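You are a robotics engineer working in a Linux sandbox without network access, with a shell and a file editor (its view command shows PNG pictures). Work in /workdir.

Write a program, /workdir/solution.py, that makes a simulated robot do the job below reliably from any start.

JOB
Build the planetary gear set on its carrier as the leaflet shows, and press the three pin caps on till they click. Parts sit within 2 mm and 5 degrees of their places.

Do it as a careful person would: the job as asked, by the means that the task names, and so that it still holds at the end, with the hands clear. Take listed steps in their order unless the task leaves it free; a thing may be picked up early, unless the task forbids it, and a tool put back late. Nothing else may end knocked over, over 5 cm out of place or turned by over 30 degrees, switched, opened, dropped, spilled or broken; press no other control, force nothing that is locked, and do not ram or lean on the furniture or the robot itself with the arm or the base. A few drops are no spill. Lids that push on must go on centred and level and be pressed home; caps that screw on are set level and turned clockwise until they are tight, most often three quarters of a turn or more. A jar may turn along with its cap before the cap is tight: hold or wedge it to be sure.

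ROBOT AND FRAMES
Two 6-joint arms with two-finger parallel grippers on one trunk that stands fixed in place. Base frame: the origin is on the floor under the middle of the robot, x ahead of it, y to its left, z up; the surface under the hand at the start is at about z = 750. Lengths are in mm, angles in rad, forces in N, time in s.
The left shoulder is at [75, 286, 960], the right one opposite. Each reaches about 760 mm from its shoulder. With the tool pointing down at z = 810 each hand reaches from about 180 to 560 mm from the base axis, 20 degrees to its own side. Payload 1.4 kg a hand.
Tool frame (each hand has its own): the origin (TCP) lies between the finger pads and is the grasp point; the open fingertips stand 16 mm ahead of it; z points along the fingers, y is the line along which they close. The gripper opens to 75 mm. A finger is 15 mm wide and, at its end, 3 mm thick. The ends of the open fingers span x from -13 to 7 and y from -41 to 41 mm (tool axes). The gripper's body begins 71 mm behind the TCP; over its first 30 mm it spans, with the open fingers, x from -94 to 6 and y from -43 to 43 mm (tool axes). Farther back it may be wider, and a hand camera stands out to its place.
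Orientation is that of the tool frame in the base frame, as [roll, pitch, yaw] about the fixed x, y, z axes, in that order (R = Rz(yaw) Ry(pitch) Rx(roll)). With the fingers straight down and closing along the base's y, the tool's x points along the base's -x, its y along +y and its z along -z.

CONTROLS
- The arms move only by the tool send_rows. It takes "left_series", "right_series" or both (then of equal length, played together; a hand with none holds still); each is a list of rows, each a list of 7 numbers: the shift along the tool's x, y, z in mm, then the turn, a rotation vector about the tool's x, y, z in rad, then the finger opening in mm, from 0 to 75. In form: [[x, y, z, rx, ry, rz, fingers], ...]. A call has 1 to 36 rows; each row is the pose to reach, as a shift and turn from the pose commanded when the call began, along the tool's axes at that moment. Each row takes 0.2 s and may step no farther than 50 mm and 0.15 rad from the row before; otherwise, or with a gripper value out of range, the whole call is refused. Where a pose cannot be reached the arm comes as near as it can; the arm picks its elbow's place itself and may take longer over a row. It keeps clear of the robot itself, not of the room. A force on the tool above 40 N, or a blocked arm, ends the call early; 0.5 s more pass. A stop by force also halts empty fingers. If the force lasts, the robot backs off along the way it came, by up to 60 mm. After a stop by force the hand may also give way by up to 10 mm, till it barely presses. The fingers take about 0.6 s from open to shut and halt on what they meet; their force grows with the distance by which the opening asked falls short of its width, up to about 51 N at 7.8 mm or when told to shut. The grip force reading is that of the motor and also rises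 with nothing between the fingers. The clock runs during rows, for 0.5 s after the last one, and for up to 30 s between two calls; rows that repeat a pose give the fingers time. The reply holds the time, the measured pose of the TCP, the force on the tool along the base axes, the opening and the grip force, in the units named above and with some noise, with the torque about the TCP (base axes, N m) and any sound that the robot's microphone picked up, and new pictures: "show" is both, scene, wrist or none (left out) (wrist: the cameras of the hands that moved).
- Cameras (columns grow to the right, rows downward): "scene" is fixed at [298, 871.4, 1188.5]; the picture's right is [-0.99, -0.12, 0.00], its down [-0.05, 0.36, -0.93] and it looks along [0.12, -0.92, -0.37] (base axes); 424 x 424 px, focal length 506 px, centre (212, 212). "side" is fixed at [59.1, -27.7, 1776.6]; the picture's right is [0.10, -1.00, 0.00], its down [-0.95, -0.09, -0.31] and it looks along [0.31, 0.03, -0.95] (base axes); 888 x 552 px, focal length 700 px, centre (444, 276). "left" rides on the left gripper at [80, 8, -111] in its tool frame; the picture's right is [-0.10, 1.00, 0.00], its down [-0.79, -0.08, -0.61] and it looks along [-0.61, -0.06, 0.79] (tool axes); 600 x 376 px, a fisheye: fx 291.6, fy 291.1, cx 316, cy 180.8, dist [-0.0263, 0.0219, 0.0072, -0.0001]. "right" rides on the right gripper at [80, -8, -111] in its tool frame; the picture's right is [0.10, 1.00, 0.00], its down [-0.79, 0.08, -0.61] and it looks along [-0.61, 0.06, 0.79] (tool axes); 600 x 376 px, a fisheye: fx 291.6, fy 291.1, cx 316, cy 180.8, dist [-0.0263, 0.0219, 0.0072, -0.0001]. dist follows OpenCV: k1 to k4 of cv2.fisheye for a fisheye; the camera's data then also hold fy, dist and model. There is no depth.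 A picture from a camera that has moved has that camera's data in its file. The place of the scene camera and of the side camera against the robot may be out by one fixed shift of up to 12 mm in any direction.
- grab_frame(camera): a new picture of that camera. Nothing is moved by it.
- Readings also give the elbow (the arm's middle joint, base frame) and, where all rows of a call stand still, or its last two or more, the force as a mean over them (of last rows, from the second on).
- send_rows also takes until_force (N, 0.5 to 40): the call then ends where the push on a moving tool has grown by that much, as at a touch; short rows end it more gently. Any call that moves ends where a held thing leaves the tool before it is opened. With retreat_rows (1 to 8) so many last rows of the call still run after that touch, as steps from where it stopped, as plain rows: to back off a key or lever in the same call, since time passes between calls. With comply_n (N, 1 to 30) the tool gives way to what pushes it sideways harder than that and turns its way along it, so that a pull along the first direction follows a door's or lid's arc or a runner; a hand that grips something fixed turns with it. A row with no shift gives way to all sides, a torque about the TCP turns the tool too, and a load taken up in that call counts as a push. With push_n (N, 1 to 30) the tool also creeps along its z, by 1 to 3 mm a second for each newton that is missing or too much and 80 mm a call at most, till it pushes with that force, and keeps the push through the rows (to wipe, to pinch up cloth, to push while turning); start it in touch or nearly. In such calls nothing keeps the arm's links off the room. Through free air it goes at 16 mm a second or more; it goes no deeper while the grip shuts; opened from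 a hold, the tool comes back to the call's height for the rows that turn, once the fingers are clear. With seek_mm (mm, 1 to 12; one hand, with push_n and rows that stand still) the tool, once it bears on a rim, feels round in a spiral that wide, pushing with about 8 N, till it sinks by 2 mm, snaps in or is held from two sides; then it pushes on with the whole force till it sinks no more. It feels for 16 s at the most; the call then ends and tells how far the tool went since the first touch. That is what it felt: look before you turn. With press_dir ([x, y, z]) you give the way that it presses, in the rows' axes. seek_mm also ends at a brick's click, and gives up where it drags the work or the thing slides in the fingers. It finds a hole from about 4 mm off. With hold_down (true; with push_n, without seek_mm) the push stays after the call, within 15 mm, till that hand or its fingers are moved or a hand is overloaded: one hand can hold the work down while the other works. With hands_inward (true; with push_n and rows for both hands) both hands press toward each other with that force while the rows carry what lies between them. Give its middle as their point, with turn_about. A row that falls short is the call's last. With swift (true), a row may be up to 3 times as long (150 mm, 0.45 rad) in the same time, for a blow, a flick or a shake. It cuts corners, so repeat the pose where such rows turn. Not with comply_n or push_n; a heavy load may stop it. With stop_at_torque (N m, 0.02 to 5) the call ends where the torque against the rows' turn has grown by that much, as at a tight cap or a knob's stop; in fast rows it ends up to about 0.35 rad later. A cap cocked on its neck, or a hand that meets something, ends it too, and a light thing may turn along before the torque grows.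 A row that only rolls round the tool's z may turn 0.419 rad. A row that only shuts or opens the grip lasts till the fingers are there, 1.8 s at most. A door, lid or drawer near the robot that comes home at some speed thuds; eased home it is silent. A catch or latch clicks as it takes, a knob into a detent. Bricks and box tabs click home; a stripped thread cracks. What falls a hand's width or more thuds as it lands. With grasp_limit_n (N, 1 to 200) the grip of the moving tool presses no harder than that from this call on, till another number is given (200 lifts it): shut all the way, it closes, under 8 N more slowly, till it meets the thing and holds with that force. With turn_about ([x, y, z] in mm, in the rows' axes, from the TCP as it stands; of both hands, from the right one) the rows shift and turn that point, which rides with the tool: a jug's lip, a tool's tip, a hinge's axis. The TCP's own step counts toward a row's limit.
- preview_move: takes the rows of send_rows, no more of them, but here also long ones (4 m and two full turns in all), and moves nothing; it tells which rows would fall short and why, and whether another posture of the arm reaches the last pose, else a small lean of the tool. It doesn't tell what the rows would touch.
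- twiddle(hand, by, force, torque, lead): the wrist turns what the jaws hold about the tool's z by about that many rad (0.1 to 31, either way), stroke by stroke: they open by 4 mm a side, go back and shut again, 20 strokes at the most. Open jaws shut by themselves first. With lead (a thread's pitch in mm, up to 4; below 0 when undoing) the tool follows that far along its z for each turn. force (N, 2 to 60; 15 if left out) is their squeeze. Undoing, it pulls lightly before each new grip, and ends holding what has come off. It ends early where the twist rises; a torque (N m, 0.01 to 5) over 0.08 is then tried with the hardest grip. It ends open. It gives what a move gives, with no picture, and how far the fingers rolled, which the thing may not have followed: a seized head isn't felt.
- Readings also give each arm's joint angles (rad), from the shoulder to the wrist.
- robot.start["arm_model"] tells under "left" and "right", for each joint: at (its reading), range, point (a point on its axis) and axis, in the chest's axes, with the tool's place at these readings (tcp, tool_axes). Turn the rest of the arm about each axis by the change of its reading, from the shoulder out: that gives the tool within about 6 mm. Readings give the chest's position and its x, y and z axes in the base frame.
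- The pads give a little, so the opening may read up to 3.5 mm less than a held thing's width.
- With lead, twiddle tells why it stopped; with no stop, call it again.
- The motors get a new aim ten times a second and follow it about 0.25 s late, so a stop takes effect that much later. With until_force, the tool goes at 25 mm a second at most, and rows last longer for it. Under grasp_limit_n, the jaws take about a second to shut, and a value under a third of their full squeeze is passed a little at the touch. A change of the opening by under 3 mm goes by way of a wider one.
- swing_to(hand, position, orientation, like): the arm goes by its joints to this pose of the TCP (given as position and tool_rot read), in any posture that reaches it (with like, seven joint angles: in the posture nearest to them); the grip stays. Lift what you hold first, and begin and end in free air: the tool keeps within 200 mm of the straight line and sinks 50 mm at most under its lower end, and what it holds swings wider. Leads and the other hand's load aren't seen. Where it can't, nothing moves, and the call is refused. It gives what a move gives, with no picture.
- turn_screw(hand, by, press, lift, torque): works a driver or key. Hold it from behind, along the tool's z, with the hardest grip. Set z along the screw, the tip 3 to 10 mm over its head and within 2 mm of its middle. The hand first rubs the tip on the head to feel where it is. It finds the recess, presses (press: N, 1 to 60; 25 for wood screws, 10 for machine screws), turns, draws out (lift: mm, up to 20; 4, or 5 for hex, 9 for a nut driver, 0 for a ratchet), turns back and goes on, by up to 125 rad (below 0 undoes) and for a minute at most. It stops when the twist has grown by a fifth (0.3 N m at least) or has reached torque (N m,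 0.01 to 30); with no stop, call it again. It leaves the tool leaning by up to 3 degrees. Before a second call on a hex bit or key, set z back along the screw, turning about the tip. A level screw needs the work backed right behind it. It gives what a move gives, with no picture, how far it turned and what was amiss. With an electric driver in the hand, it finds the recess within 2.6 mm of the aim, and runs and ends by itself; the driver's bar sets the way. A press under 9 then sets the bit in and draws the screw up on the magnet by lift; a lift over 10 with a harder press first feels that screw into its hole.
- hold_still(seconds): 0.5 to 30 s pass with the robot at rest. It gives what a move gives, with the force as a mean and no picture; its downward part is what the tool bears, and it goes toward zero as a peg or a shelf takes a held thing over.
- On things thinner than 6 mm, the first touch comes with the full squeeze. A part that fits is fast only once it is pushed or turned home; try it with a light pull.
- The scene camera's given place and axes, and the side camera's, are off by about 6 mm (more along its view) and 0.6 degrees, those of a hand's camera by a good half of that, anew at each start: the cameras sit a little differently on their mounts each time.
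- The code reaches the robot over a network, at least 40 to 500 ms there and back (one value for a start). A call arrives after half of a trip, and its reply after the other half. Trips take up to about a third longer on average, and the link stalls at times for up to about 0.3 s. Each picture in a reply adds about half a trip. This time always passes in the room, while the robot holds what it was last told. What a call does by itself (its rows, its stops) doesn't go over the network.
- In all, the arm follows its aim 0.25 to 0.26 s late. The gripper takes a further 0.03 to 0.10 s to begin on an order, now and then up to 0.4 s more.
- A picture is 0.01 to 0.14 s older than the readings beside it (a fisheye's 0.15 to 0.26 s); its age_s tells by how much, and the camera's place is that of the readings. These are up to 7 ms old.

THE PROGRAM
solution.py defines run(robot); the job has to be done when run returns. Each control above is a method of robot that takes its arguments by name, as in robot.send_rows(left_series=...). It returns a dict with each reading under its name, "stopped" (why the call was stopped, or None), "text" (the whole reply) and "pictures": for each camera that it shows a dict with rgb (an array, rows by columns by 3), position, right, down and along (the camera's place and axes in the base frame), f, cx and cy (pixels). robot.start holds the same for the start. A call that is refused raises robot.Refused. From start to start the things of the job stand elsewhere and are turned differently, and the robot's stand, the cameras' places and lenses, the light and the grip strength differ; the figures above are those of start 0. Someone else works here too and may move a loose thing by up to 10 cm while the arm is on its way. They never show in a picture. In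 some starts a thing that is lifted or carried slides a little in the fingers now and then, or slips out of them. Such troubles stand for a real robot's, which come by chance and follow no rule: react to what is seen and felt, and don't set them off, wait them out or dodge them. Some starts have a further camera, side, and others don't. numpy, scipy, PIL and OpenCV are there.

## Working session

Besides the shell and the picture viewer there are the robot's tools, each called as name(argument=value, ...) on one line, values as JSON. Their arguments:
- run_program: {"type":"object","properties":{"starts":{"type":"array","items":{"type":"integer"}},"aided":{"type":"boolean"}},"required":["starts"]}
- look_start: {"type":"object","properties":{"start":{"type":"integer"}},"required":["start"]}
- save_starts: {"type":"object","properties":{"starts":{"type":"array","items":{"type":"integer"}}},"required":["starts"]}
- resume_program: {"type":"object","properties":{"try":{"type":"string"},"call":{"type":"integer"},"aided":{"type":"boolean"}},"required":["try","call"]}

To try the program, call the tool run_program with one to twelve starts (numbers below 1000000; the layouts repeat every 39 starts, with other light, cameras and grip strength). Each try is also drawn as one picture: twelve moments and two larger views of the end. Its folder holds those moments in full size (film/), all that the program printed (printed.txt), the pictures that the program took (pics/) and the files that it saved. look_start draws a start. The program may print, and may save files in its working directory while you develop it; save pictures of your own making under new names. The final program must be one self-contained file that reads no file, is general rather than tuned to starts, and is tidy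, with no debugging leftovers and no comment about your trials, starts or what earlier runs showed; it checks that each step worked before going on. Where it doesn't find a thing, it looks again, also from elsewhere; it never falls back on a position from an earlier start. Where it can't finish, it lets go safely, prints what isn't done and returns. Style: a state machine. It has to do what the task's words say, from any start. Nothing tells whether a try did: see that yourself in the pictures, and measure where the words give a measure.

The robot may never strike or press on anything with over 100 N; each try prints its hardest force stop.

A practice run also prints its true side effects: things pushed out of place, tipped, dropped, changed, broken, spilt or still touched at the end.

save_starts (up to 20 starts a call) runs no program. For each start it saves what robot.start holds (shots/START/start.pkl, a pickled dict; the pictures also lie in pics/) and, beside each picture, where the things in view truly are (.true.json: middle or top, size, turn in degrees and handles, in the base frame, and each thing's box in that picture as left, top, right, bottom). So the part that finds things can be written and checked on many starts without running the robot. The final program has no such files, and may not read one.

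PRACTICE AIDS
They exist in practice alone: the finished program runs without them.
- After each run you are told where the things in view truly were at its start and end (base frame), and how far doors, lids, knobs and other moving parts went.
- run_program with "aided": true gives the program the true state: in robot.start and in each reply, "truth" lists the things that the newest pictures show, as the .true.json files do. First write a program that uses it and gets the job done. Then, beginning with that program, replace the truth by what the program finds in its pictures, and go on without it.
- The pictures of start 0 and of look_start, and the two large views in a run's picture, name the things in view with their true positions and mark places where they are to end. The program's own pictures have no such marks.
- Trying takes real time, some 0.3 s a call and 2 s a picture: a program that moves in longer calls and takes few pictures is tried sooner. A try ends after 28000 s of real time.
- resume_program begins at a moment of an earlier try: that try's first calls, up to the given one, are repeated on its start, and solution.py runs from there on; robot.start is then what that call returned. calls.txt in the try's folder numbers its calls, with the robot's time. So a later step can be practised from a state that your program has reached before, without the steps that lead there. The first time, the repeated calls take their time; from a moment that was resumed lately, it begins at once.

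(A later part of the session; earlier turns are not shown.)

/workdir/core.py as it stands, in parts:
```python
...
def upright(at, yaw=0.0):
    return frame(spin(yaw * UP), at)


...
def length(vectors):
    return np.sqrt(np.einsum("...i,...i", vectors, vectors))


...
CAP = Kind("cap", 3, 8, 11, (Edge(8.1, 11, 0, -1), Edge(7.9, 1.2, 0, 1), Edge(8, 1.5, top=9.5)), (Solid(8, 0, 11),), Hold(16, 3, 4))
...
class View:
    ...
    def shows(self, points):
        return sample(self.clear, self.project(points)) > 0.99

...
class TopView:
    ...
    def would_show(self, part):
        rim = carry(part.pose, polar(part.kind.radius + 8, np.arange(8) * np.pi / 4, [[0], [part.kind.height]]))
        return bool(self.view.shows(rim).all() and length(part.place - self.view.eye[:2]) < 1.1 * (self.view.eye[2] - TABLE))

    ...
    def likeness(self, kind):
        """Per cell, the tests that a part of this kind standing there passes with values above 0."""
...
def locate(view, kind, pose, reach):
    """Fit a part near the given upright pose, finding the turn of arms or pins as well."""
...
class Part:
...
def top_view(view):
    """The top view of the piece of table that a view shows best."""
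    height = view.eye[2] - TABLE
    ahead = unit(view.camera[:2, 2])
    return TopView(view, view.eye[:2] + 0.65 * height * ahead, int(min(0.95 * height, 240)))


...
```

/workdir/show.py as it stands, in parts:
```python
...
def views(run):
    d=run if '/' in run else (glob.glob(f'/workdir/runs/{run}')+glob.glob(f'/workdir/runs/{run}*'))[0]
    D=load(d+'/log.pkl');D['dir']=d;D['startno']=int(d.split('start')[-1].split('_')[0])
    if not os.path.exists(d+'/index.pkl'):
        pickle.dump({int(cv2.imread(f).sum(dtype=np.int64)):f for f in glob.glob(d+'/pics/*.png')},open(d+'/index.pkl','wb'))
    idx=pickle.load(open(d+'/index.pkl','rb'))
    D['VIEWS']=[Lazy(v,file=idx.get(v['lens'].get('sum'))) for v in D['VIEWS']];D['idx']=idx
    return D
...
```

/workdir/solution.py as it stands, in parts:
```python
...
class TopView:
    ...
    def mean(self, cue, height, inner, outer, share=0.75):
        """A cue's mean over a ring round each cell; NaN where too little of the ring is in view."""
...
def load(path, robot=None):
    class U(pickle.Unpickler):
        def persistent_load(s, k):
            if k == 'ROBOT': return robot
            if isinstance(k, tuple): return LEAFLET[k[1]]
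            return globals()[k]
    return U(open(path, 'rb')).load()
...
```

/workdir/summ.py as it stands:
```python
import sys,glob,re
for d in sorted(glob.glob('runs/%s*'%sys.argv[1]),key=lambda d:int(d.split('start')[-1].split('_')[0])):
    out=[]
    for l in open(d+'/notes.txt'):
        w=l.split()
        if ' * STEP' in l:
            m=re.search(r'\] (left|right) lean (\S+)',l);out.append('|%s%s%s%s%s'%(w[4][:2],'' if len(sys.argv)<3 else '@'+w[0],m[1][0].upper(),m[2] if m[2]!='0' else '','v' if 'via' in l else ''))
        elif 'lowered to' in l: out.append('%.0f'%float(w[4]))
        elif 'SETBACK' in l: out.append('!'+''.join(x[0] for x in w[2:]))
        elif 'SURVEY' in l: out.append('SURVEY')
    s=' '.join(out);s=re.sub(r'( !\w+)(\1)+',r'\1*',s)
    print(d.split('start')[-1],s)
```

run_program(starts=[131,177])

```text
start 131: the program ran to its end; ended at 2658 s after 987 calls; force stops 0; side effects: none; picture: runs/020_start131/film.png
truly, at the start (base frame, mm): pinion washer middle [227.0, 4.0, 751.0], turned -106.0 degrees; needle bearing middle [401.0, 269.0, 760.0], turned -18.0 degrees; planet pinion middle [283.0, -238.0, 760.0], turned 18.0 degrees; pinion washer middle [427.0, -133.0, 751.0], turned -97.0 degrees; needle bearing middle [340.0, -257.0, 760.0], turned -177.0 degrees; planet pinion middle [441.0, -75.0, 760.0], turned -100.0 degrees; pinion washer middle [366.0, -171.0, 751.0], turned -63.0 degrees; needle bearing middle [446.0, 2.0, 760.0], turned -108.0 degrees; planet pinion middle [451.0, -243.0, 760.0], turned 143.0 degrees; sun pinion middle [271.0, 63.0, 773.0], turned 57.0 degrees; ring gear middle [480.0, 367.0, 759.0], turned -88.0 degrees; carrier spider middle [233.0, 386.0, 758.0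], turned 150.0 degrees; pin cap middle [278.0, 126.0, 755.0], turned 136.0 degrees; pin cap middle [269.0, -33.0, 755.0], turned 67.0 degrees; pin cap middle [184.0, -31.0, 755.0], turned -172.0 degrees; planet carrier middle [395.0, 115.0, 786.0], turned -90.0 degrees
truly, at the end (base frame, mm): pinion washer middle [395.0, 82.0, 781.0], turned -124.0 degrees; planet pinion middle [366.0, 131.0, 792.0], turned 167.0 degrees; pinion washer middle [367.0, 132.0, 781.0], turned -77.0 degrees; needle bearing middle [366.0, 131.0, 792.0], turned -4.0 degrees; planet pinion middle [424.0, 132.0, 792.0], turned -47.0 degrees; pinion washer middle [424.0, 132.0, 781.0], turned -12.0 degrees; needle bearing middle [424.0, 132.0, 792.0], turned -102.0 degrees; planet pinion middle [394.0, 82.0, 792.0], turned -131.0 degrees; sun pinion middle [395.0, 115.0, 805.0], turned 119.0 degrees; ring gear middle [396.0, 115.0, 789.0], turned -83.0 degrees; carrier spider middle [388.0, 119.0, 810.0], turned 150.0 degrees; pin cap middle [366.0, 131.0, 812.0], turned 146.0 degrees; pin cap middle [423.0, 132.0, 812.0], turned 136.0 degrees; pin cap middle [184.0, -31.0, 755.0], turned -172.0 degrees; red plug middle [260.0, -362.0, 758.0], turned 0.0 degrees; yellow plug middle [305.0, -362.0, 758.0], turned 0.0 degrees
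left to do 1 real 2348

start 177: the program ran to its end; ended at 1610 s after 660 calls; force stops 0; side effects: none; picture: runs/020_start177/film.png
truly, at the start (base frame, mm): pinion washer middle [459.0, -131.0, 751.0], turned -93.0 degrees; needle bearing middle [311.0, -322.0, 760.0], turned 139.0 degrees; planet pinion middle [455.0, -329.0, 760.0], turned -9.0 degrees; pinion washer middle [382.0, -107.0, 760.0], turned -96.0 degrees; needle bearing middle [519.0, -90.0, 760.0], turned -57.0 degrees; planet pinion middle [347.0, 113.0, 760.0], turned 61.0 degrees; pinion washer middle [282.0, -131.0, 751.0], turned -58.0 degrees; needle bearing middle [472.0, -173.0, 760.0], turned 4.0 degrees; planet pinion middle [624.0, -247.0, 760.0], turned 87.0 degrees; sun pinion middle [282.0, -45.0, 773.0], turned 37.0 degrees; ring gear middle [438.0, 237.0, 759.0], turned 97.0 degrees; carrier spider middle [284.0, 235.0, 758.0], turned 69.0 degrees; pin cap middle [568.0, -146.0, 755.0], turned -19.0 degrees; pin cap middle [490.0, -239.0, 755.0], turned -85.0 degrees; pin cap middle [430.0, -244.0, 755.0], turned -114.0 degrees; red plug middle [310.0, -462.0, 758.0], turned 0.0 degrees
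truly, at the end (base frame, mm): pinion washer middle [473.0, 33.0, 781.0], turned -85.0 degrees; needle bearing middle [446.0, -17.0, 792.0], turned -122.0 degrees; planet pinion middle [416.0, 31.0, 792.0], turned -37.0 degrees; pinion washer middle [446.0, -17.0, 781.0], turned -20.0 degrees; needle bearing middle [473.0, 33.0, 792.0], turned -34.0 degrees; planet pinion middle [473.0, 32.0, 792.0], turned 131.0 degrees; pinion washer middle [416.0, 31.0, 781.0], turned -31.0 degrees; needle bearing middle [416.0, 31.0, 792.0], turned -31.0 degrees; planet pinion middle [446.0, -17.0, 792.0], turned 179.0 degrees; sun pinion middle [444.0, 15.0, 805.0], turned 69.0 degrees; ring gear middle [445.0, 15.0, 789.0], turned 123.0 degrees; carrier spider middle [437.0, 19.0, 810.0], turned 152.0 degrees; pin cap middle [473.0, 33.0, 812.0], turned -7.0 degrees; pin cap middle [416.0, 31.0, 812.0], turned -125.0 degrees; pin cap middle [446.0, -18.0, 812.0], turned -34.0 degrees; red plug middle [310.0, -462.0, 758.0], turned 0.0 degrees
left to do 0 real 1575
```

```bash
cd /workdir && python3 summ.py 020 n; cat runs/020_start131/printed.txt; grep -v -E "descend|STATE" runs/020_start131/notes.txt | tail -70 | cut -c1-200
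```

```text
131 |wa@75L20 -1 |wa@109L20 -0 |wa@142L -1 |be@173L -2 |be@206R-20 -2 |be@238L -1 |su@269L -1 |pl@298L20 -3 |pl@336R-20 18 -2 |pl@395R20 19 -1 |ri@449L -2 |sp@479L -0 |ca@508L 0 |ca@537L10 2 SURVEY SURVEY SURVEY SURVEY
177 |wa@78R20 0 |wa@112L -2 |wa@147R20v |wa@170R 0 |be@200R20 -0 |be@232R -1 |be@264R -0 |su@299L10 -1 |pl@330L 27 -1 |pl@386R -1 |pl@424R20 -1 |ri@463L -1 |sp@494L 12 13 13 0 |ca@571R20 0 |ca@601R10 1 |ca@631R10 2
left to do 1 real 2348
749 inspected cap [183.63 -25.71 750.  ] -0.4 [0. 0. 0.] 0
749 * not confirmed cap [183.63 -25.71] -0.4 0
749 * SEARCH cap [183.63 -25.71 750.  ]
755 * SURVEY for cap
801 map cap [ 501.81 -350.2   750.  ] 0.2 [0. 0. 0.]
801 map cap [ 311.61 -333.82  750.  ] 0.6 [0. 0. 0.]
801 map cap [182.23 -23.56 750.  ] 0.5 [0. 0. 0.]
801 map carrier [390.82 125.87 780.  ] 9.0 [0. 0. 0.]
801 map planet [ 698.78 -367.72  750.  ] 0.2 [0. 0. 0.]
804 inspected cap [ 311.61 -333.82  750.  ] -0.2 [0. 0. 0.] 0
804 * not confirmed cap [ 311.61 -333.82] -0.2 0
804 * SEARCH cap [ 311.61 -333.82  750.  ]
813 inspected cap [182.23 -23.56 750.  ] -0.2 [0. 0. 0.] 0
813 * not confirmed cap [182.23 -23.56] -0.2 0
813 * SEARCH cap [182.23 -23.56 750.  ]
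823 inspected cap [183.56 -25.45 750.  ] -0.3 [0. 0. 0.] 0
823 * not confirmed cap [183.56 -25.45] -0.3 0
823 * SEARCH cap [183.56 -25.45 750.  ]
833 inspected cap [182.35 -25.28 750.  ] -0.5 [0. 0. 0.] 0
833 * not confirmed cap [182.35 -25.28] -0.5 0
833 * SEARCH cap [182.35 -25.28 750.  ]
841 inspected cap [182.76 -25.63 750.  ] -0.1 [0. 0. 0.] 0
841 * not confirmed cap [182.76 -25.63] -0.1 0
841 * SEARCH cap [182.76 -25.63 750.  ]
849 inspected cap [181.92 -25.33 750.  ] -0.1 [0. 0. 0.] 0
849 * not confirmed cap [181.92 -25.33] -0.1 0
849 * SEARCH cap [181.92 -25.33 750.  ]
859 inspected cap [183.15 -25.42 750.  ] -0.5 [0. 0. 0.] 0
859 * not confirmed cap [183.15 -25.42] -0.5 0
859 * SEARCH cap [183.15 -25.42 750.  ]
869 inspected cap [182.88 -25.66 750.  ] -0.3 [0. 0. 0.] 0
869 * not confirmed cap [182.88 -25.66] -0.3 0
869 * SEARCH cap [182.88 -25.66 750.  ]
879 inspected cap [182.54 -24.86 750.  ] -0.5 [0. 0. 0.] 0
879 * not confirmed cap [182.54 -24.86] -0.5 0
879 * SEARCH cap [182.54 -24.86 750.  ]
887 inspected cap [183.11 -25.61 750.  ] -0.1 [0. 0. 0.] 0
887 * not confirmed cap [183.11 -25.61] -0.1 0
887 * SEARCH cap [183.11 -25.61 750.  ]
895 inspected cap [182.84 -25.05 750.  ] -0.1 [0. 0. 0.] 0
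895 * not confirmed cap [182.84 -25.05] -0.1 0
895 * SEARCH cap [182.84 -25.05 750.  ]
905 inspected cap [183.81 -24.66 750.  ] -0.4 [0. 0. 0.] 0
905 * not confirmed cap [183.81 -24.66] -0.4 0
905 * SEARCH cap [183.81 -24.66 750.  ]
917 inspected cap [184.15 -24.8  750.  ] -0.0 [0. 0. 0.] 1
917 * not confirmed cap [184.15 -24.8 ] -0.0 1
917 * SEARCH cap [184.15 -24.8  750.  ]
925 inspected cap [183.25 -25.58 750.  ] -0.1 [0. 0. 0.] 0
925 * not confirmed cap [183.25 -25.58] -0.1 0
925 * SEARCH cap [183.25 -25.58 750.  ]
935 inspected cap [182.74 -24.74 750.  ] -0.5 [0. 0. 0.] 0
935 * not confirmed cap [182.74 -24.74] -0.5 0
935 * SEARCH cap [182.74 -24.74 750.  ]
943 inspected cap [183.09 -24.9  750.  ] -0.1 [0. 0. 0.] 0
943 * not confirmed cap [183.09 -24.9 ] -0.1 0
943 * SEARCH cap [183.09 -24.9  750.  ]
952 inspected cap [ 501.81 -350.2   750.  ] -0.5 [0. 0. 0.] 0
952 * not confirmed cap [ 501.81 -350.2 ] -0.5 0
952 * SEARCH cap [ 501.81 -350.2   750.  ]
962 inspected cap [ 354.6  -335.78  750.  ] -0.7 [0. 0. 0.] 0
962 * not confirmed cap [ 354.6  -335.78] -0.7 0
962 * SEARCH cap [ 354.6  -335.78  750.  ]
970 inspected cap [ 355.67 -333.87  750.  ] -0.4 [0. 0. 0.] 0
970 * not confirmed cap [ 355.67 -333.87] -0.4 0
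970 * SEARCH cap [ 355.67 -333.87  750.  ]
980 inspected cap [ 400.47 -332.96  750.  ] -0.6 [0. 0. 0.] 0
980 * not confirmed cap [ 400.47 -332.96] -0.6 0
980 * SEARCH cap [ 400.47 -332.96  750.  ]
986 * SURVEY for cap
```

View /workdir/runs/020_start131/film.png

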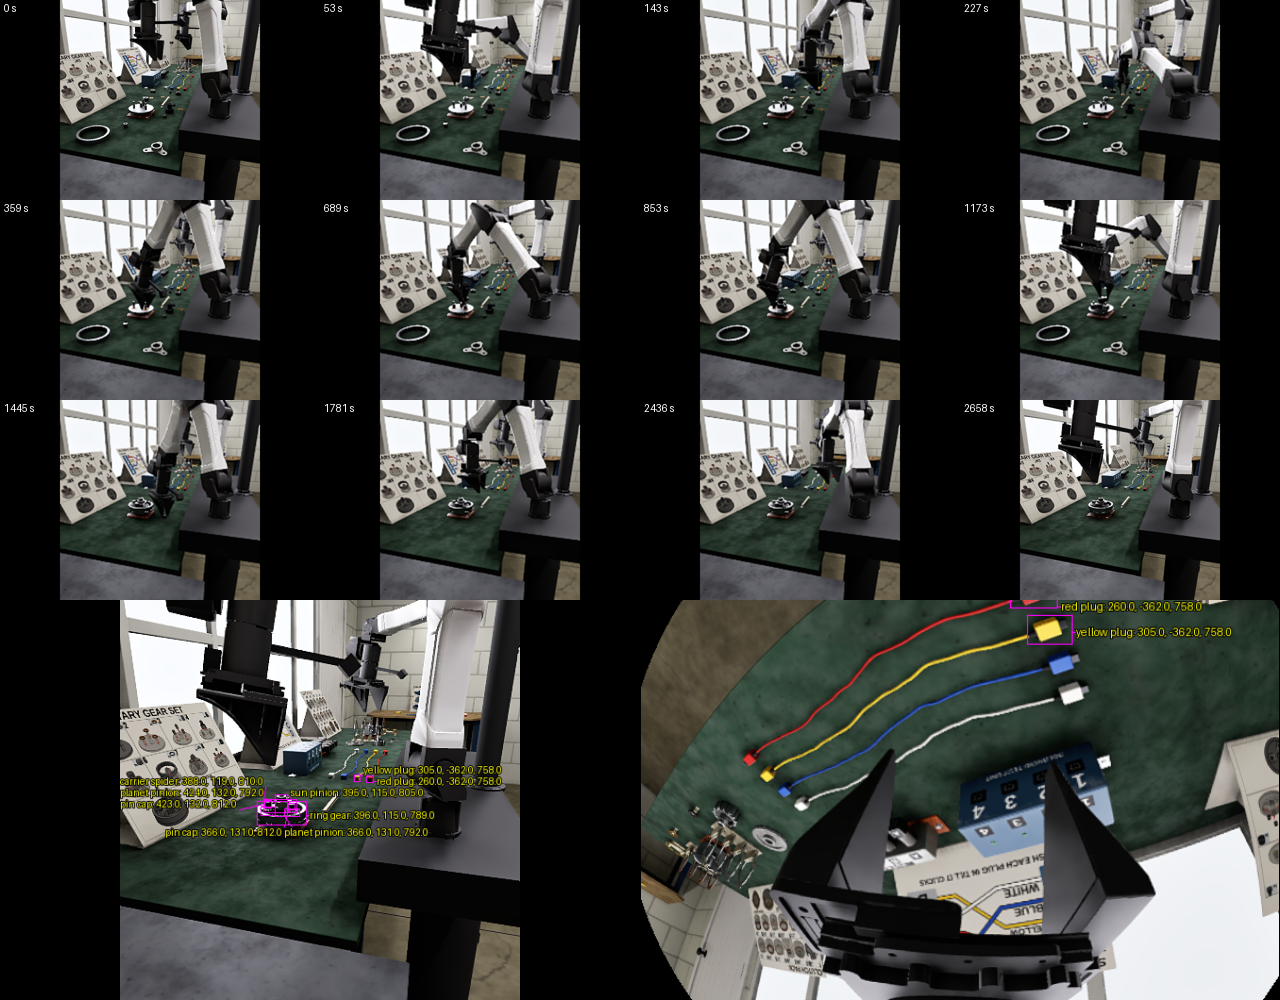

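```bash
cd /workdir && cat show.py; python3 show.py runs/020_start131 n:745-756 1 raw full
```

```text
#!/usr/bin/env python3
# show.py run [tag-substring|n:a-b] [scale] [raw]
import sys;sys.path.insert(0,'/workdir')
from lib import *
def views(run):
    d=run if '/' in run else (glob.glob(f'/workdir/runs/{run}')+glob.glob(f'/workdir/runs/{run}*'))[0]
    D=load(d+'/log.pkl');D['dir']=d;D['startno']=int(d.split('start')[-1].split('_')[0])
    if not os.path.exists(d+'/index.pkl'):
        pickle.dump({int(cv2.imread(f).sum(dtype=np.int64)):f for f in glob.glob(d+'/pics/*.png')},open(d+'/index.pkl','wb'))
    idx=pickle.load(open(d+'/index.pkl','rb'))
    D['VIEWS']=[Lazy(v,file=idx.get(v['lens'].get('sum'))) for v in D['VIEWS']];D['idx']=idx
    return D
class Lazy(dict):
    def __missing__(v,k):
        if k!='view': raise KeyError(k)
        lens=v['lens'] if 'rgb' in v['lens'] else dict(v['lens'],rgb=cv2.imread(v['file'])[...,::-1])
        return View(lens,v['tool'],v['mount'],v['opening'])
if __name__=='__main__':
    a=sys.argv;V=views(a[1])['VIEWS'];sel=a[2] if len(a)>2 else ''
    if sel.startswith('n:'):
        rs=[list(map(int,r.split('-'))) for r in sel[2:].split(',')];V=[v for v in V if any(r[0]<=v['n']<=r[-1] for r in rs)]
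    else: V=[v for v in V if sel in v['tag']]
    sc=int(a[3]) if len(a)>3 else 2;crop=(180,20,450,260) if 'full' not in a else (0,0,600,270)
    ims=[]
    for v in V[:12]:
        im=draw(v['view'],[] if 'raw' in a else v['items'],sc,crop=crop);cv2.putText(im,'%d %s'%(v['n'],v['tag']),(3,14),0,.5,(0,255,255));ims.append(im)
    print(len(V));mont(ims,'/workdir/v/a.png',cols=max(1,min(len(ims),1700//ims[0].shape[1])))
6
```

```bash
cd /workdir && cat lib.py; python3 - <<'EOF'
import sys; sys.argv=['x']
from lib import *
import solution as S, collections
d=S.load('runs/020_start177/log.pkl')
L=d['LOG']
tt=collections.defaultdict(list)
for a,b in zip(L,L[1:]):
    rows=len(b['kw'].get('left_series',b['kw'].get('right_series',[])))
    k=('pic' if b['o']['pictures'] else 'move', 'afterpic' if a['o']['pictures'] else '', rows if rows in(1,2,12,24) else 'n')
    tt[k].append((b['t']-a['t'],b['o']['time']-a['o']['time'],rows))
for k,v in sorted(tt.items(),key=str):
    v=np.array(v); print(k,len(v),v.sum(0),v.mean(0))
EOF
```

```text
import glob,pickle,json,time,sys
from mont import mont
_src=''.join(open(f).read() for f in sorted(glob.glob('/workdir/src/[0-9]*.py')))
open('/workdir/core.py','w').write(_src)
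from core import *
exec(open('/workdir/src/debug.py').read())
np.set_printoptions(precision=2,suppress=True,linewidth=170)
NAMES={'pinion washer':WASHER,'needle bearing':BEARING,'planet pinion':PLANET,'sun pinion':SUN,'ring gear':RING,'carrier spider':SPIDER,'pin cap':CAP,'planet carrier':CARRIER}
def truth(s):
    th={}
    for f in glob.glob(f'/workdir/shots/{s%39}/pics/*.true.json'):
        for t in json.load(open(f))['things']:
            if t['name'] in NAMES: th[(t['name'],tuple(t['centre']))]=(NAMES[t['name']],np.array(t['centre']),t['yaw'],t['tilt'])
    return list(th.values())
def rawview(o,h):
    j=o['pictures'][h];T=frame(Rotation.from_euler('xyz',o[h+'_tool_rot']).as_matrix(),o[h+'_position'])
    C=frame(Rotation.from_matrix(np.array([j['right'],j['down'],j['along']]).T).as_matrix(),j['position'])
    return View(j,T,inverse(T)@C,o[h+'_width'])
def draw(view,items,scale=2,gamma=.65,crop=None):
    im=np.clip(255*(view.rgb[...,::-1]/255)**gamma,0,255).astype(np.uint8)
    im=cv2.resize(im,None,fx=scale,fy=scale,interpolation=cv2.INTER_CUBIC)
    for it in items:
        shape,pose=it[:2];txt=it[2] if len(it)>2 else ''
        p=trace_edges(view,shape.edges,shape.solids,pose)[0]
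        for u in view.project(carry(pose,p)):
            u=np.round((u+.5)*scale-.5).astype(int);cv2.circle(im,tuple(map(int,u)),1 if scale>3 else 0,(255,0,255),-1)
        u=view.project(pose[:3,3])*scale
        if txt: cv2.putText(im,txt,(int(u[0])+12,int(u[1])),0,.4,(0,255,255))
    if crop: im=im[crop[1]*scale:crop[3]*scale,crop[0]*scale:crop[2]*scale]
    return np.ascontiguousarray(im)
class Fake:
    def __init__(s,st): s.start=st
def replay(run):
    D=pickle.load(open(f'runs/{run}/log.pkl','rb'));W=World();A={h:Arm(Fake(D['start']),h,W) for h in HANDS}
    def view(h,i):
        o=D['LOG'][i]['o'];A[h]._note(o);return A[h].view_of(o['pictures'][h])
    return D,W,A,view
CARRIERS={}
def truth(s):
    th={}
    for f in glob.glob(f'/workdir/shots/{s%39}/pics/*.true.json'):
        for t in json.load(open(f))['things']:
            if t['name'] in NAMES: th[(t['name'],tuple(t['centre']))]=(NAMES[t['name']],np.array(t['centre']),t['yaw'],t['tilt'])
    return list(th.values())
('move', '', 'n') 72 [133.73 170.6  611.  ] [1.86 2.37 8.49]
('move', '', 1) 11 [16.05  9.4  11.  ] [1.46 0.85 1.  ]
('move', '', 12) 227 [ 723.16  694.7  2724.  ] [ 3.19  3.06 12.  ]
('move', '', 2) 55 [ 52.89  69.5  110.  ] [0.96 1.26 2.  ]
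('move', '', 24) 14 [144.93  76.8  336.  ] [10.35  5.49 24.  ]
('move', 'afterpic', 'n') 65 [173.64 256.5  685.  ] [ 2.67  3.95 10.54]
('move', 'afterpic', 1) 16 [12.01 15.1  16.  ] [0.75 0.94 1.  ]
('move', 'afterpic', 12) 59 [135.31 196.7  708.  ] [ 2.29  3.33 12.  ]
('pic', '', 1) 140 [182.54 118.6  140.  ] [1.3  0.85 1.  ]
```

View /workdir/v/a.png

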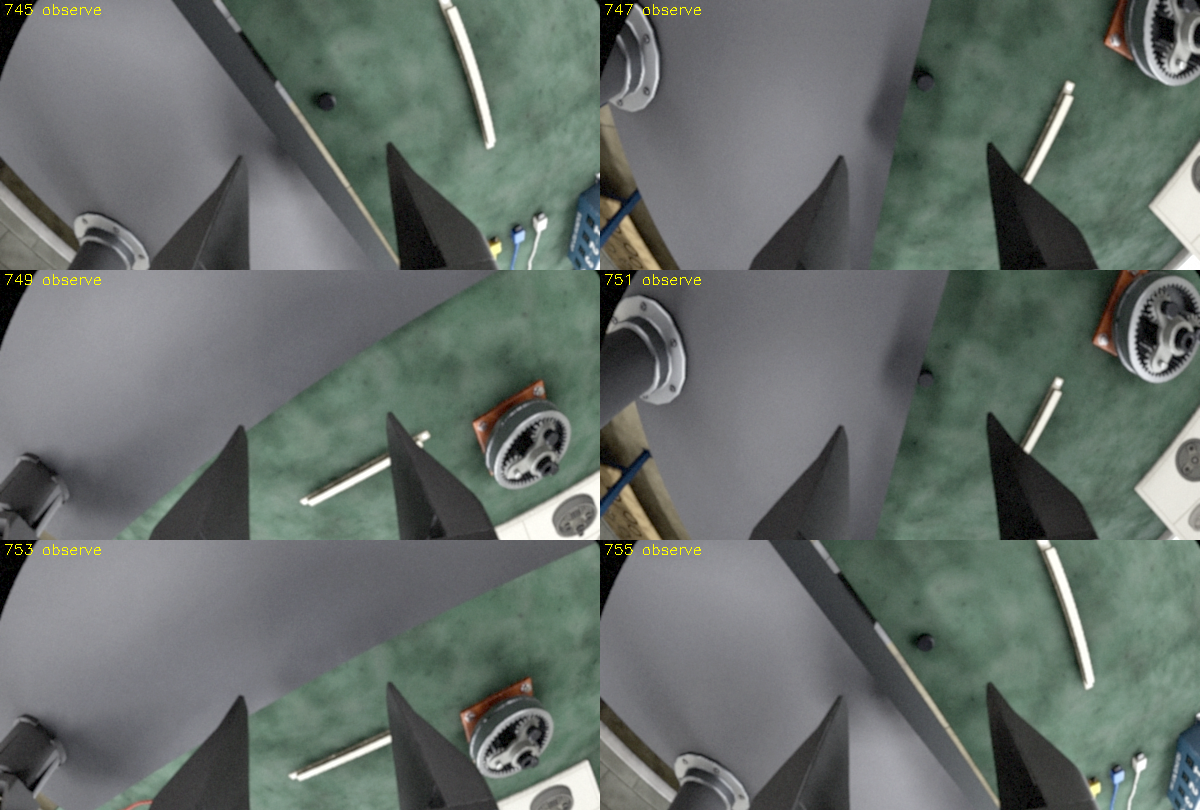

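```bash
cd /workdir && cat > dbg1.py <<'EOF'
from show import *
D=views('runs/020_start131')
for v in D['VIEWS']:
    if v['tag']=='observe' and v['n']>=600:
        view=v['view']; p=np.array([183,-25.5,750.])
        if not view.shows(p[None]).all() or length(view.eye-p)>300: continue
        top=top_view(view)
        d=length(top.cells-p[:2]); 
        tests=np.nan_to_num(top.likeness(CAP),nan=-9)
        sc=np.where(d<8,tests.min(0),-99); c=np.unravel_index(sc.argmax(),sc.shape)
        pose=upright([*top.cells[c],750]); reach=np.ceil(1+1500/length(pose[:3,3]-view.eye))
        fit=locate(view,CAP,pose,reach)
        print(v['n'],view.eye,'d %.0f'%d.min(),top.cells[c],tests[:,c[0],c[1]],'%.2f %.2f'%(fit.support,fit.seen),top.would_show(Part(CAP,upright(p))),[i[2] for i in v['items']])
        if v['n']>830: break
EOF
timeout 500 python3 dbg1.py; python3 show.py runs/020_start131 n:745-745 5
```

```text
601 [ 154.23   53.06 1010.43] d 0 [186.28 -24.39] [1.11 1.05 1.03 1.76 3.57 1.5 ] 0.34 1.00 True []
603 [ 110.73   15.43 1007.79] d 0 [190.86 -26.43] [ 1.17  1.17 -0.75  1.55  2.33  1.5 ] 0.13 1.00 True ['0.54']
605 [ 142.56   83.74 1024.  ] d 0 [186.13 -25.61] [0.91 0.85 0.72 1.75 3.29 1.5 ] 0.47 1.00 True ['cap 0.53']
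607 [  90.45   18.36 1009.83] d 1 [175.41 -27.85] [ 1.17  1.17 -1.12  1.5   2.14  1.5 ] 0.00 1.00 True ['0.52']
609 [ 225.91   67.51 1008.49] d 0 [181.75 -23.49] [1.14 0.78 1.29 1.09 4.69 1.5 ] 0.55 1.00 True ['cap 0.55']
611 [ 155.32   53.32 1010.42] d 0 [186.3  -25.41] [1.14 1.14 1.06 1.52 3.51 1.5 ] 0.34 1.00 True []
613 [ 142.9    82.82 1022.95] d 0 [187.56 -26.36] [0.91 0.95 0.69 2.   3.23 1.5 ] 0.53 1.00 True ['cap 0.53']
615 [  90.34   18.34 1010.61] d 0 [175.54 -27.49] [ 1.17  1.17 -1.12  1.52  2.11  1.5 ] 0.00 1.00 True []
617 [ 225.83   66.78 1008.83] d 0 [180.89 -24.03] [1.03 0.8  1.31 0.8  4.88 1.5 ] 0.71 1.00 True ['cap 0.63']
619 [ 153.21   53.89 1009.3 ] d 0 [186.9 -25.9] [1.03 1.09 1.05 1.81 3.47 1.5 ] 0.47 1.00 True ['cap 0.47']
621 [ 111.75   13.94 1009.55] d 0 [190.79 -25.61] [ 1.17  1.17 -0.61  1.51  2.29  1.5 ] 0.13 1.00 True ['0.56']
623 [ 213.24   52.21 1009.38] d 0 [182.2 -24.6] [1.16 1.06 1.35 1.08 4.52 1.5 ] 0.50 1.00 True ['cap 0.50']
625 [ 142.92   81.93 1023.76] d 0 [188.42 -25.55] [0.74 0.84 0.74 1.98 3.28 1.5 ] 0.34 1.00 True []
627 [  92.21   17.34 1010.37] d 0 [175.11 -26.69] [ 1.17  1.17 -1.12  1.53  2.13  1.5 ] 0.00 1.00 True ['0.57']
629 [ 227.43   66.21 1009.31] d 1 [181.7  -24.08] [1.11 0.9  1.31 0.85 4.76 1.5 ] 0.53 1.00 True ['cap 0.53']
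631 [ 153.44   53.33 1009.8 ] d 0 [186.78 -25.61] [1.06 1.11 1.01 1.64 3.5  1.5 ] 0.39 1.00 True []
633 [ 142.74   81.49 1023.84] d 0 [187.89 -26.14] [0.8  0.94 0.68 1.99 3.19 1.5 ] 0.47 1.00 True ['cap 0.47']
635 [  90.01   17.89 1011.19] d 0 [175.99 -29.07] [ 1.17  1.17 -1.12  1.53  2.1   1.5 ] 0.00 1.00 True ['0.54']
637 [ 225.78   66.54 1009.01] d 1 [182.48 -23.77] [1.16 0.83 1.3  0.7  4.86 1.5 ] 0.34 1.00 True []
646 [119.8   30.14 987.21] d 0 [190.11 -28.4 ] [ 0.86  1.16 -0.26  1.98  2.05  1.5 ] 0.13 1.00 True []
648 [ 116.43 -128.49  988.56] d 0 [190.65 -23.29] [ 1.17  1.17 -0.84  1.38  3.44  1.5 ] 0.11 1.00 True []
669 [116.81  90.49 986.37] d 0 [190.9  -26.44] [ 1.16  1.17 -0.46  1.97  1.53  1.5 ] 0.08 1.00 True []
692 [155.83 -46.46 974.52] d 0 [186.   -27.51] [0.78 0.86 0.92 0.96 4.53 1.5 ] 0.47 1.00 True ['cap 0.50']
694 [ 155.35 -205.23  974.3 ] d 0 [188.26 -27.14] [0.73 0.44 0.53 0.33 4.25 1.5 ] 0.76 1.00 True ['cap 0.76']
717 [153.53  17.47 974.81] d 0 [186.16 -27.54] [1.04 1.16 0.93 1.82 3.39 1.5 ] 0.53 1.00 True ['cap 0.53']
735 [ 154.4    53.22 1011.1 ] d 0 [184.29 -25.45] [1.16 1.15 1.15 1.2  3.63 1.5 ] 0.42 1.00 True []
737 [ 110.07   14.58 1008.89] d 1 [190.58 -22.99] [ 1.17  1.17 -0.88  1.46  2.32  1.5 ] 0.11 1.00 True ['0.54']
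739 [ 212.78   52.46 1009.  ] d 0 [181.84 -24.67] [1.14 1.06 1.33 1.04 4.57 1.5 ] 0.39 1.00 True []
741 [ 142.61   83.03 1022.99] d 0 [188.12 -25.2 ] [0.82 0.94 0.7  1.7  3.23 1.5 ] 0.47 1.00 True ['cap 0.47']
743 [  90.17   16.88 1010.6 ] d 0 [175.15 -26.32] [ 1.17  1.17 -1.12  1.55  2.11  1.5 ] 0.00 1.00 True ['0.51']
745 [ 225.     65.41 1009.11] d 1 [182.41 -22.81] [1.1  0.68 1.27 0.98 4.91 1.5 ] 0.58 1.00 True ['cap 0.61']
747 [ 154.07   52.81 1010.11] d 0 [186.63 -25.28] [1.1  1.13 1.05 1.57 3.5  1.5 ] 0.34 1.00 True []
749 [ 110.59   15.24 1007.94] d 0 [190.8  -24.66] [ 1.17  1.17 -0.81  1.44  2.36  1.5 ] 0.11 1.00 True ['0.54']
751 [ 142.36   82.36 1023.53] d 0 [186.18 -26.6 ] [0.85 1.07 0.64 1.78 3.28 1.5 ] 0.45 1.00 True []
753 [  91.13   18.59 1009.81] d 1 [175.31 -26.97] [ 1.17  1.17 -1.12  1.54  2.12  1.5 ] 0.00 1.00 True []
755 [ 226.9    65.73 1009.7 ] d 0 [181.66 -24.54] [1.12 1.   1.33 1.   4.63 1.5 ] 0.32 1.00 True []
762 [ 177.44 -124.4   966.23] d 0 [181.03 -26.03] [1.16 1.08 1.2  1.11 5.55 1.49] 0.32 1.00 False []
785 [178.49  96.29 965.37] d 0 [180.87 -23.76] [1.14 1.13 1.1  1.35 3.84 1.5 ] 0.50 1.00 True ['cap 0.50']
813 [ 153.3    55.09 1010.7 ] d 0 [185.62 -26.19] [1.14 1.14 1.09 1.81 3.44 1.5 ] 0.45 1.00 True []
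815 [ 142.2    84.88 1023.79] d 0 [186.45 -26.7 ] [0.9  1.02 0.69 1.65 3.18 1.5 ] 0.32 1.00 True []
817 [  89.63   19.98 1011.1 ] d 0 [175.19 -26.86] [ 1.17  1.17 -1.12  1.51  2.1   1.5 ] 0.00 1.00 True ['0.51']
819 [ 225.46   68.09 1010.1 ] d 0 [182.43 -23.61] [1.12 0.83 1.3  1.17 4.69 1.5 ] 0.66 1.00 True ['cap 0.66']
821 [ 154.41   52.83 1009.9 ] d 0 [186.95 -25.13] [1.09 1.03 1.04 1.65 3.51 1.5 ] 0.37 1.00 True []
823 [ 110.64   14.46 1008.76] d 0 [190.35 -22.65] [ 1.17  1.17 -0.86  1.5   2.33  1.5 ] 0.08 1.00 True []
825 [ 143.78   81.83 1024.58] d 1 [186.25 -25.94] [0.9  0.91 0.72 1.9  3.18 1.5 ] 0.29 1.00 True []
827 [  89.74   18.78 1010.63] d 0 [175.69 -28.51] [ 1.17  1.17 -1.12  1.53  2.1   1.5 ] 0.00 1.00 True ['0.52']
829 [ 226.22   66.42 1009.52] d 1 [181.34 -23.93] [1.1  0.98 1.3  0.78 4.7  1.5 ] 0.55 1.00 True ['cap 0.58']
831 [ 152.71   52.55 1011.06] d 0 [188.   -25.26] [0.94 1.03 0.98 1.55 3.47 1.5 ] 0.39 1.00 True []
1
```

View /workdir/v/a.png

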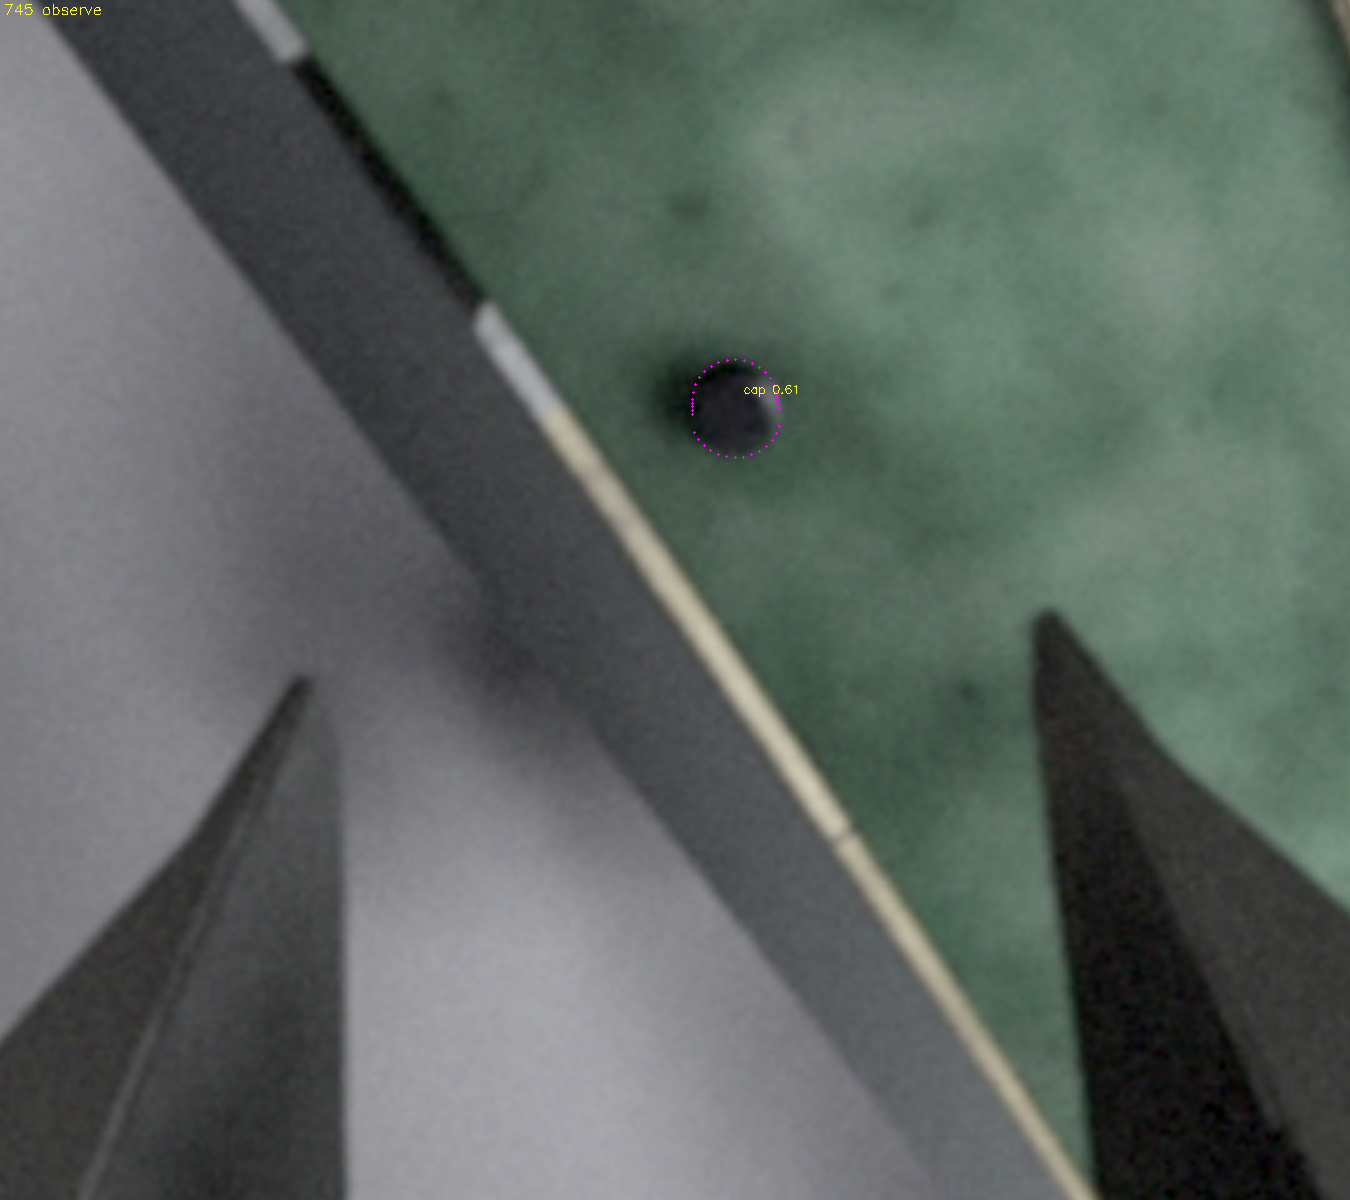

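```bash
cd /workdir && grep -h "seated?" runs/020_start*/notes.txt | cut -c1-90; awk '$1>=336 && $1<=392' runs/020_start131/notes.txt | grep -v STATE | cut -c1-170
```

```text
105 seated? washer base 0.61 -1.0:0.53 0.78
138 seated? washer base 0.58 -0.8:0.72 0.78
171 seated? washer base 0.58 -0.6:0.67 0.79
203 seated? bearing base 0.59 -1.3:0.26 0.85
234 seated? bearing base 0.66 -0.2:0.50 0.88
267 seated? bearing base 0.49 -2.0:0.43 0.85
296 seated? sun base 0.51 0.2:0.44 1.00
333 seated? planet base 0.54 shown 1.00 orange 0.00
392 seated? planet base 0.59 shown 1.00 orange 0.00
445 seated? planet base 0.59 shown 1.00 orange 0.00
477 seated? ring base 0.36 1.0:0.40 0.89
506 seated? spider base 0.49 -0.2:0.45 0.77
535 seated? cap base 0.45 -0.3:0.39 1.00
563 seated? cap base 0.44 -0.1:0.53 1.00
107 seated? washer base 0.74 -0.2:0.67 0.68
142 seated? washer base 0.56 0.2:0.55 0.78
198 seated? washer base 0.67 -0.7:0.62 0.78
230 seated? bearing base 0.73 -1.3:0.47 0.85
262 seated? bearing base 0.58 -1.3:0.44 0.85
295 seated? bearing base 0.59 -1.8:0.52 0.87
328 seated? sun base 0.52 0.3:0.43 1.00
383 seated? planet base 0.55 shown 1.00 orange 0.00
422 seated? planet base 0.54 shown 1.00 orange 0.00
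459 seated? planet base 0.57 shown 1.00 orange 0.00
492 seated? ring base 0.40 0.8:0.46 0.91
568 seated? spider base 0.45 -0.5:0.45 0.76
599 seated? cap base 0.64 -0.4:0.68 0.66
629 seated? cap base 0.52 -0.3:0.71 1.00
658 seated? cap base 0.58 -0.0:0.74 1.00
336 inspected planet [ 289.01 -230.75  750.  ] 4.0 [0. 0. 0.] 1
336 * STEP 8 planet [ 289.01 -230.75  750.  ] right lean -20 pick 20 put 160 cost 3.8 
338 pregrasp planet [-1.38 -0.21  0.22] 0.72 1.00
339 descend [ 2.57 -0.85 26.75] [ 0.08 -0.53  0.08] lead [-0.77  0.25 -0.5 ] lag 0.5 [-0.2 -0.2  0.6]
340 descend [ 0.37 -0.35 19.55] [-0.12 -0.18  0.1 ] lead [-0.11  0.1  -0.3 ] lag 0.3 [0.2 0.5 0.2]
341 descend [-1.53 -0.85 13.25] [-0.16 -0.07 -0.02] lead [ 0.46  0.25 -1.  ] lag 1.0 [-0.9 -0.6  0.3]
342 descend [ 0.57 -0.25  5.55] [ 0.09  0.02 -0.13] lead [-0.17  0.07 -0.3 ] lag 0.3 [-2.7 -0.4  1. ]
343 descend [0.77 0.75 0.35] [ 0.08 -0.1  -0.1 ] lead [-0.23 -0.23 -0.66] lag 0.7 [-0.6 -0.5  0.4]
344 gripped 32.0 [0.82 0.68 0.46] held [-5.21  0.   24.49]
345 gauge [-0.19 -0.2  -0.12] [ 0.04 -0.13  0.02] 0.59 1.00
349 held 1.7:0.53 -2.0:0.50 -3.9:0.47 -6.7:0.28 [ 0.44 -0.36] [ 0.78  1.13 -0.01]
349 carrier [ 0.03 -0.94  0.76] [ 0.04 -0.32  0.29] 0.59 0.51
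350 descend [-3.03 -1.33 -4.14] [-0.31  1.18 -0.2 ] lead [0.91 0.4  0.  ] lag 0.0 [-0.2 -2.6  0.3]
351 held 1.9:0.62 -1.0:0.31 -4.7:0.31 -6.4:0.31 [ 0.48 -0.34] [ 0.73  1.23 -0.03]
351 carrier [0.01 0.48 0.29] [-0.01  0.1   0.2 ] 0.55 0.49
352 descend [-0.76 -1.59  3.11] [-0.47  0.59  0.12] lead [0.23 0.48 0.  ] lag 0.0 [ 0.1 -0.5 -1.2]
353 descend [0.94 1.51 4.01] [ 0.33 -0.27  0.08] lead [-0.94 -1.51 -4.01] lag 4.0 [ 0.3  1.9 -0.2]
354 descend [-1.26 -0.69  0.91] [-0.18  0.61  0.04] lead [-2.02 -0.85 -4.87] lag 4.9 [ 0.9 -1.2 -1.4]
355 descend [-1.56 -1.29 -2.99] [-0.47  0.77 -0.07] lead [-1.49 -0.08 -3.54] lag 3.5 [-2.3 -5.3 -0.1]
358 felt [10.02  3.79  7.16] [-1.44 11.21  7.08] [-2.02 -5.76  6.65] [2.19 3.08 6.96]
359 descend [-0.92  0.52 26.  ] [-0.17 -0.59  0.17] lead [ 0.28 -0.16  0.  ] lag 0.0 [-2.6 -6.4 -1.8]
360 descend [ 0.48 -0.18 21.6 ] [-0.27 -0.56  0.02] lead [-0.48  0.18 -2.6 ] lag 2.6 [-0.4  0.8  2.4]
361 descend [ 1.38  0.02 21.6 ] [ 0.04 -0.84  0.04] lead [-1.38 -0.02 -9.6 ] lag 9.6 [0.4 2.7 2. ]
362 descend [ 0.48 -0.28 20.9 ] [-0.23 -0.45  0.13] lead [ -7.17  -3.05 -15.11] lag 15.3 [0.8 2.3 4.4]
362 *   blocked at 17.9 [ 0.3  -0.27]
363 rock [ 0.68 -0.68 20.7 ] [-0.32 -0.73  0.02] lead [ -6.91  -2.37 -14.58] [-3.  -5.6  1.9]
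363 *   blocked at 17.7 [ 0.52 -0.66]
364 rock [ 0.88 -0.28 21.4 ] [ 0.05 -0.43 -0.28] lead [ -7.12  -2.75 -15.49] [1.  6.  4.4]
364 *   lowered to 18.4 [ 2.88  2.82 18.42] [1.  6.  4.4]
367 held 1.8:0.59 -0.2:0.53 -5.1:0.34 -7.3:0.34 [ 0.41 -0.4 ] [0.86 1.04 0.04]
367 carrier [ 0.72 -0.86  0.27] [ 0.05 -0.24  0.3 ] 0.61 0.47
368 descend [ 1.66 -0.21 -0.  ] [-0.05 -0.04 -0.11] lead [-0.5   0.06  0.  ] lag 0.0 [-0.9  0.9 -0.6]
369 held 1.9:0.59 -1.1:0.44 -5.1:0.31 -7.0:0.25 [ 0.44 -0.37] [0.84 1.06 0.01]
369 carrier [ 0.09  0.03 -0.07] [-0.03  0.11 -0.11] 0.56 0.47
370 descend [-0.91  0.59  8.63] [ 0.26 -0.02 -0.34] lead [ 0.27 -0.18  0.  ] lag 0.0 [ 1.3  1.7 -0.5]
371 descend [-0.21 -0.21  2.43] [-0.    0.04  0.31] lead [ 0.21  0.21 -0.8 ] lag 0.8 [ 0.5  1.5 -0.6]
372 descend [0.39 0.79 1.93] [0.17 0.06 0.37] lead [-0.39 -0.79 -2.8 ] lag 2.8 [-0.2 -1.2 -0.1]
373 descend [0.59 1.39 0.43] [ 0.25 -0.07  0.41] lead [-0.59 -1.39 -3.8 ] lag 3.8 [ 1.4  1.4 -0.8]
376 felt [ 7.18 -1.23  1.35] [-0.17  7.12  5.43] [-2.24 -3.58 -0.08] [1.59 0.77 2.23]
377 descend [-0.49  1.32 26.91] [0.27 0.04 0.29] lead [ 0.49 -1.32 -5.39] lag 2.9 [-0.5 -1.5 -0.6]
378 descend [ 0.71  1.62 21.91] [0.17 0.06 0.37] lead [-0.21 -0.48 -0.83] lag 0.8 [ 1.9  5.1 -1.5]
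379 descend [ 1.11  2.12 21.01] [ 0.65 -0.28  0.33] lead [-1.11 -2.12 -6.93] lag 6.9 [-0.1  0.5  1.2]
380 descend [-0.09  1.12 20.91] [0.38 0.01 0.22] lead [ -6.17  -5.16 -13.64] lag 13.8 [0.6 2.2 2. ]
380 *   blocked at 17.9 [-0.26  1.12]
381 rock [-1.59  0.02  6.21] [-0.19  1.01 -0.11] lead [-5.14 -4.3  -0.15] [ 2.5  4.4 -1.3]
382 descend [ 0.41 -0.48  1.51] [0.33 0.32 0.06] lead [-0.41  0.48 -1.66] lag 1.7 [-1.  -2.1 -0.3]
383 descend [-0.09  0.22  1.21] [0.41 0.18 0.04] lead [ 0.09 -0.22 -3.86] lag 3.9 [-1.  -3.  -0.2]
384 descend [-0.89  0.42  1.81] [0.1  0.25 0.04] lead [-2.05 -2.37 -6.95] lag 7.0 [ 1.   2.6 -0.6]
385 descend [-0.29 -0.18  1.31] [0.15 0.24 0.24] lead [-4.07 -2.69 -8.94] lag 9.0 [-0.3 -2.9  0.7]
386 descend [-0.49 -0.08  1.31] [0.04 0.26 0.2 ] lead [ -4.82  -3.45 -11.41] lag 11.5 [ 0.1 -0.2  1.6]
387 descend [-0.69 -0.38  1.01] [0.13 0.12 0.12] lead [ -5.78  -3.92 -13.57] lag 13.7 [-1.  -2.5  1.7]
387 *   lowered to -2.0 [ 0.95  0.38 -1.98] [-1.  -2.5  1.7]
392 seated? planet base 0.59 shown 1.00 orange 0.00
```

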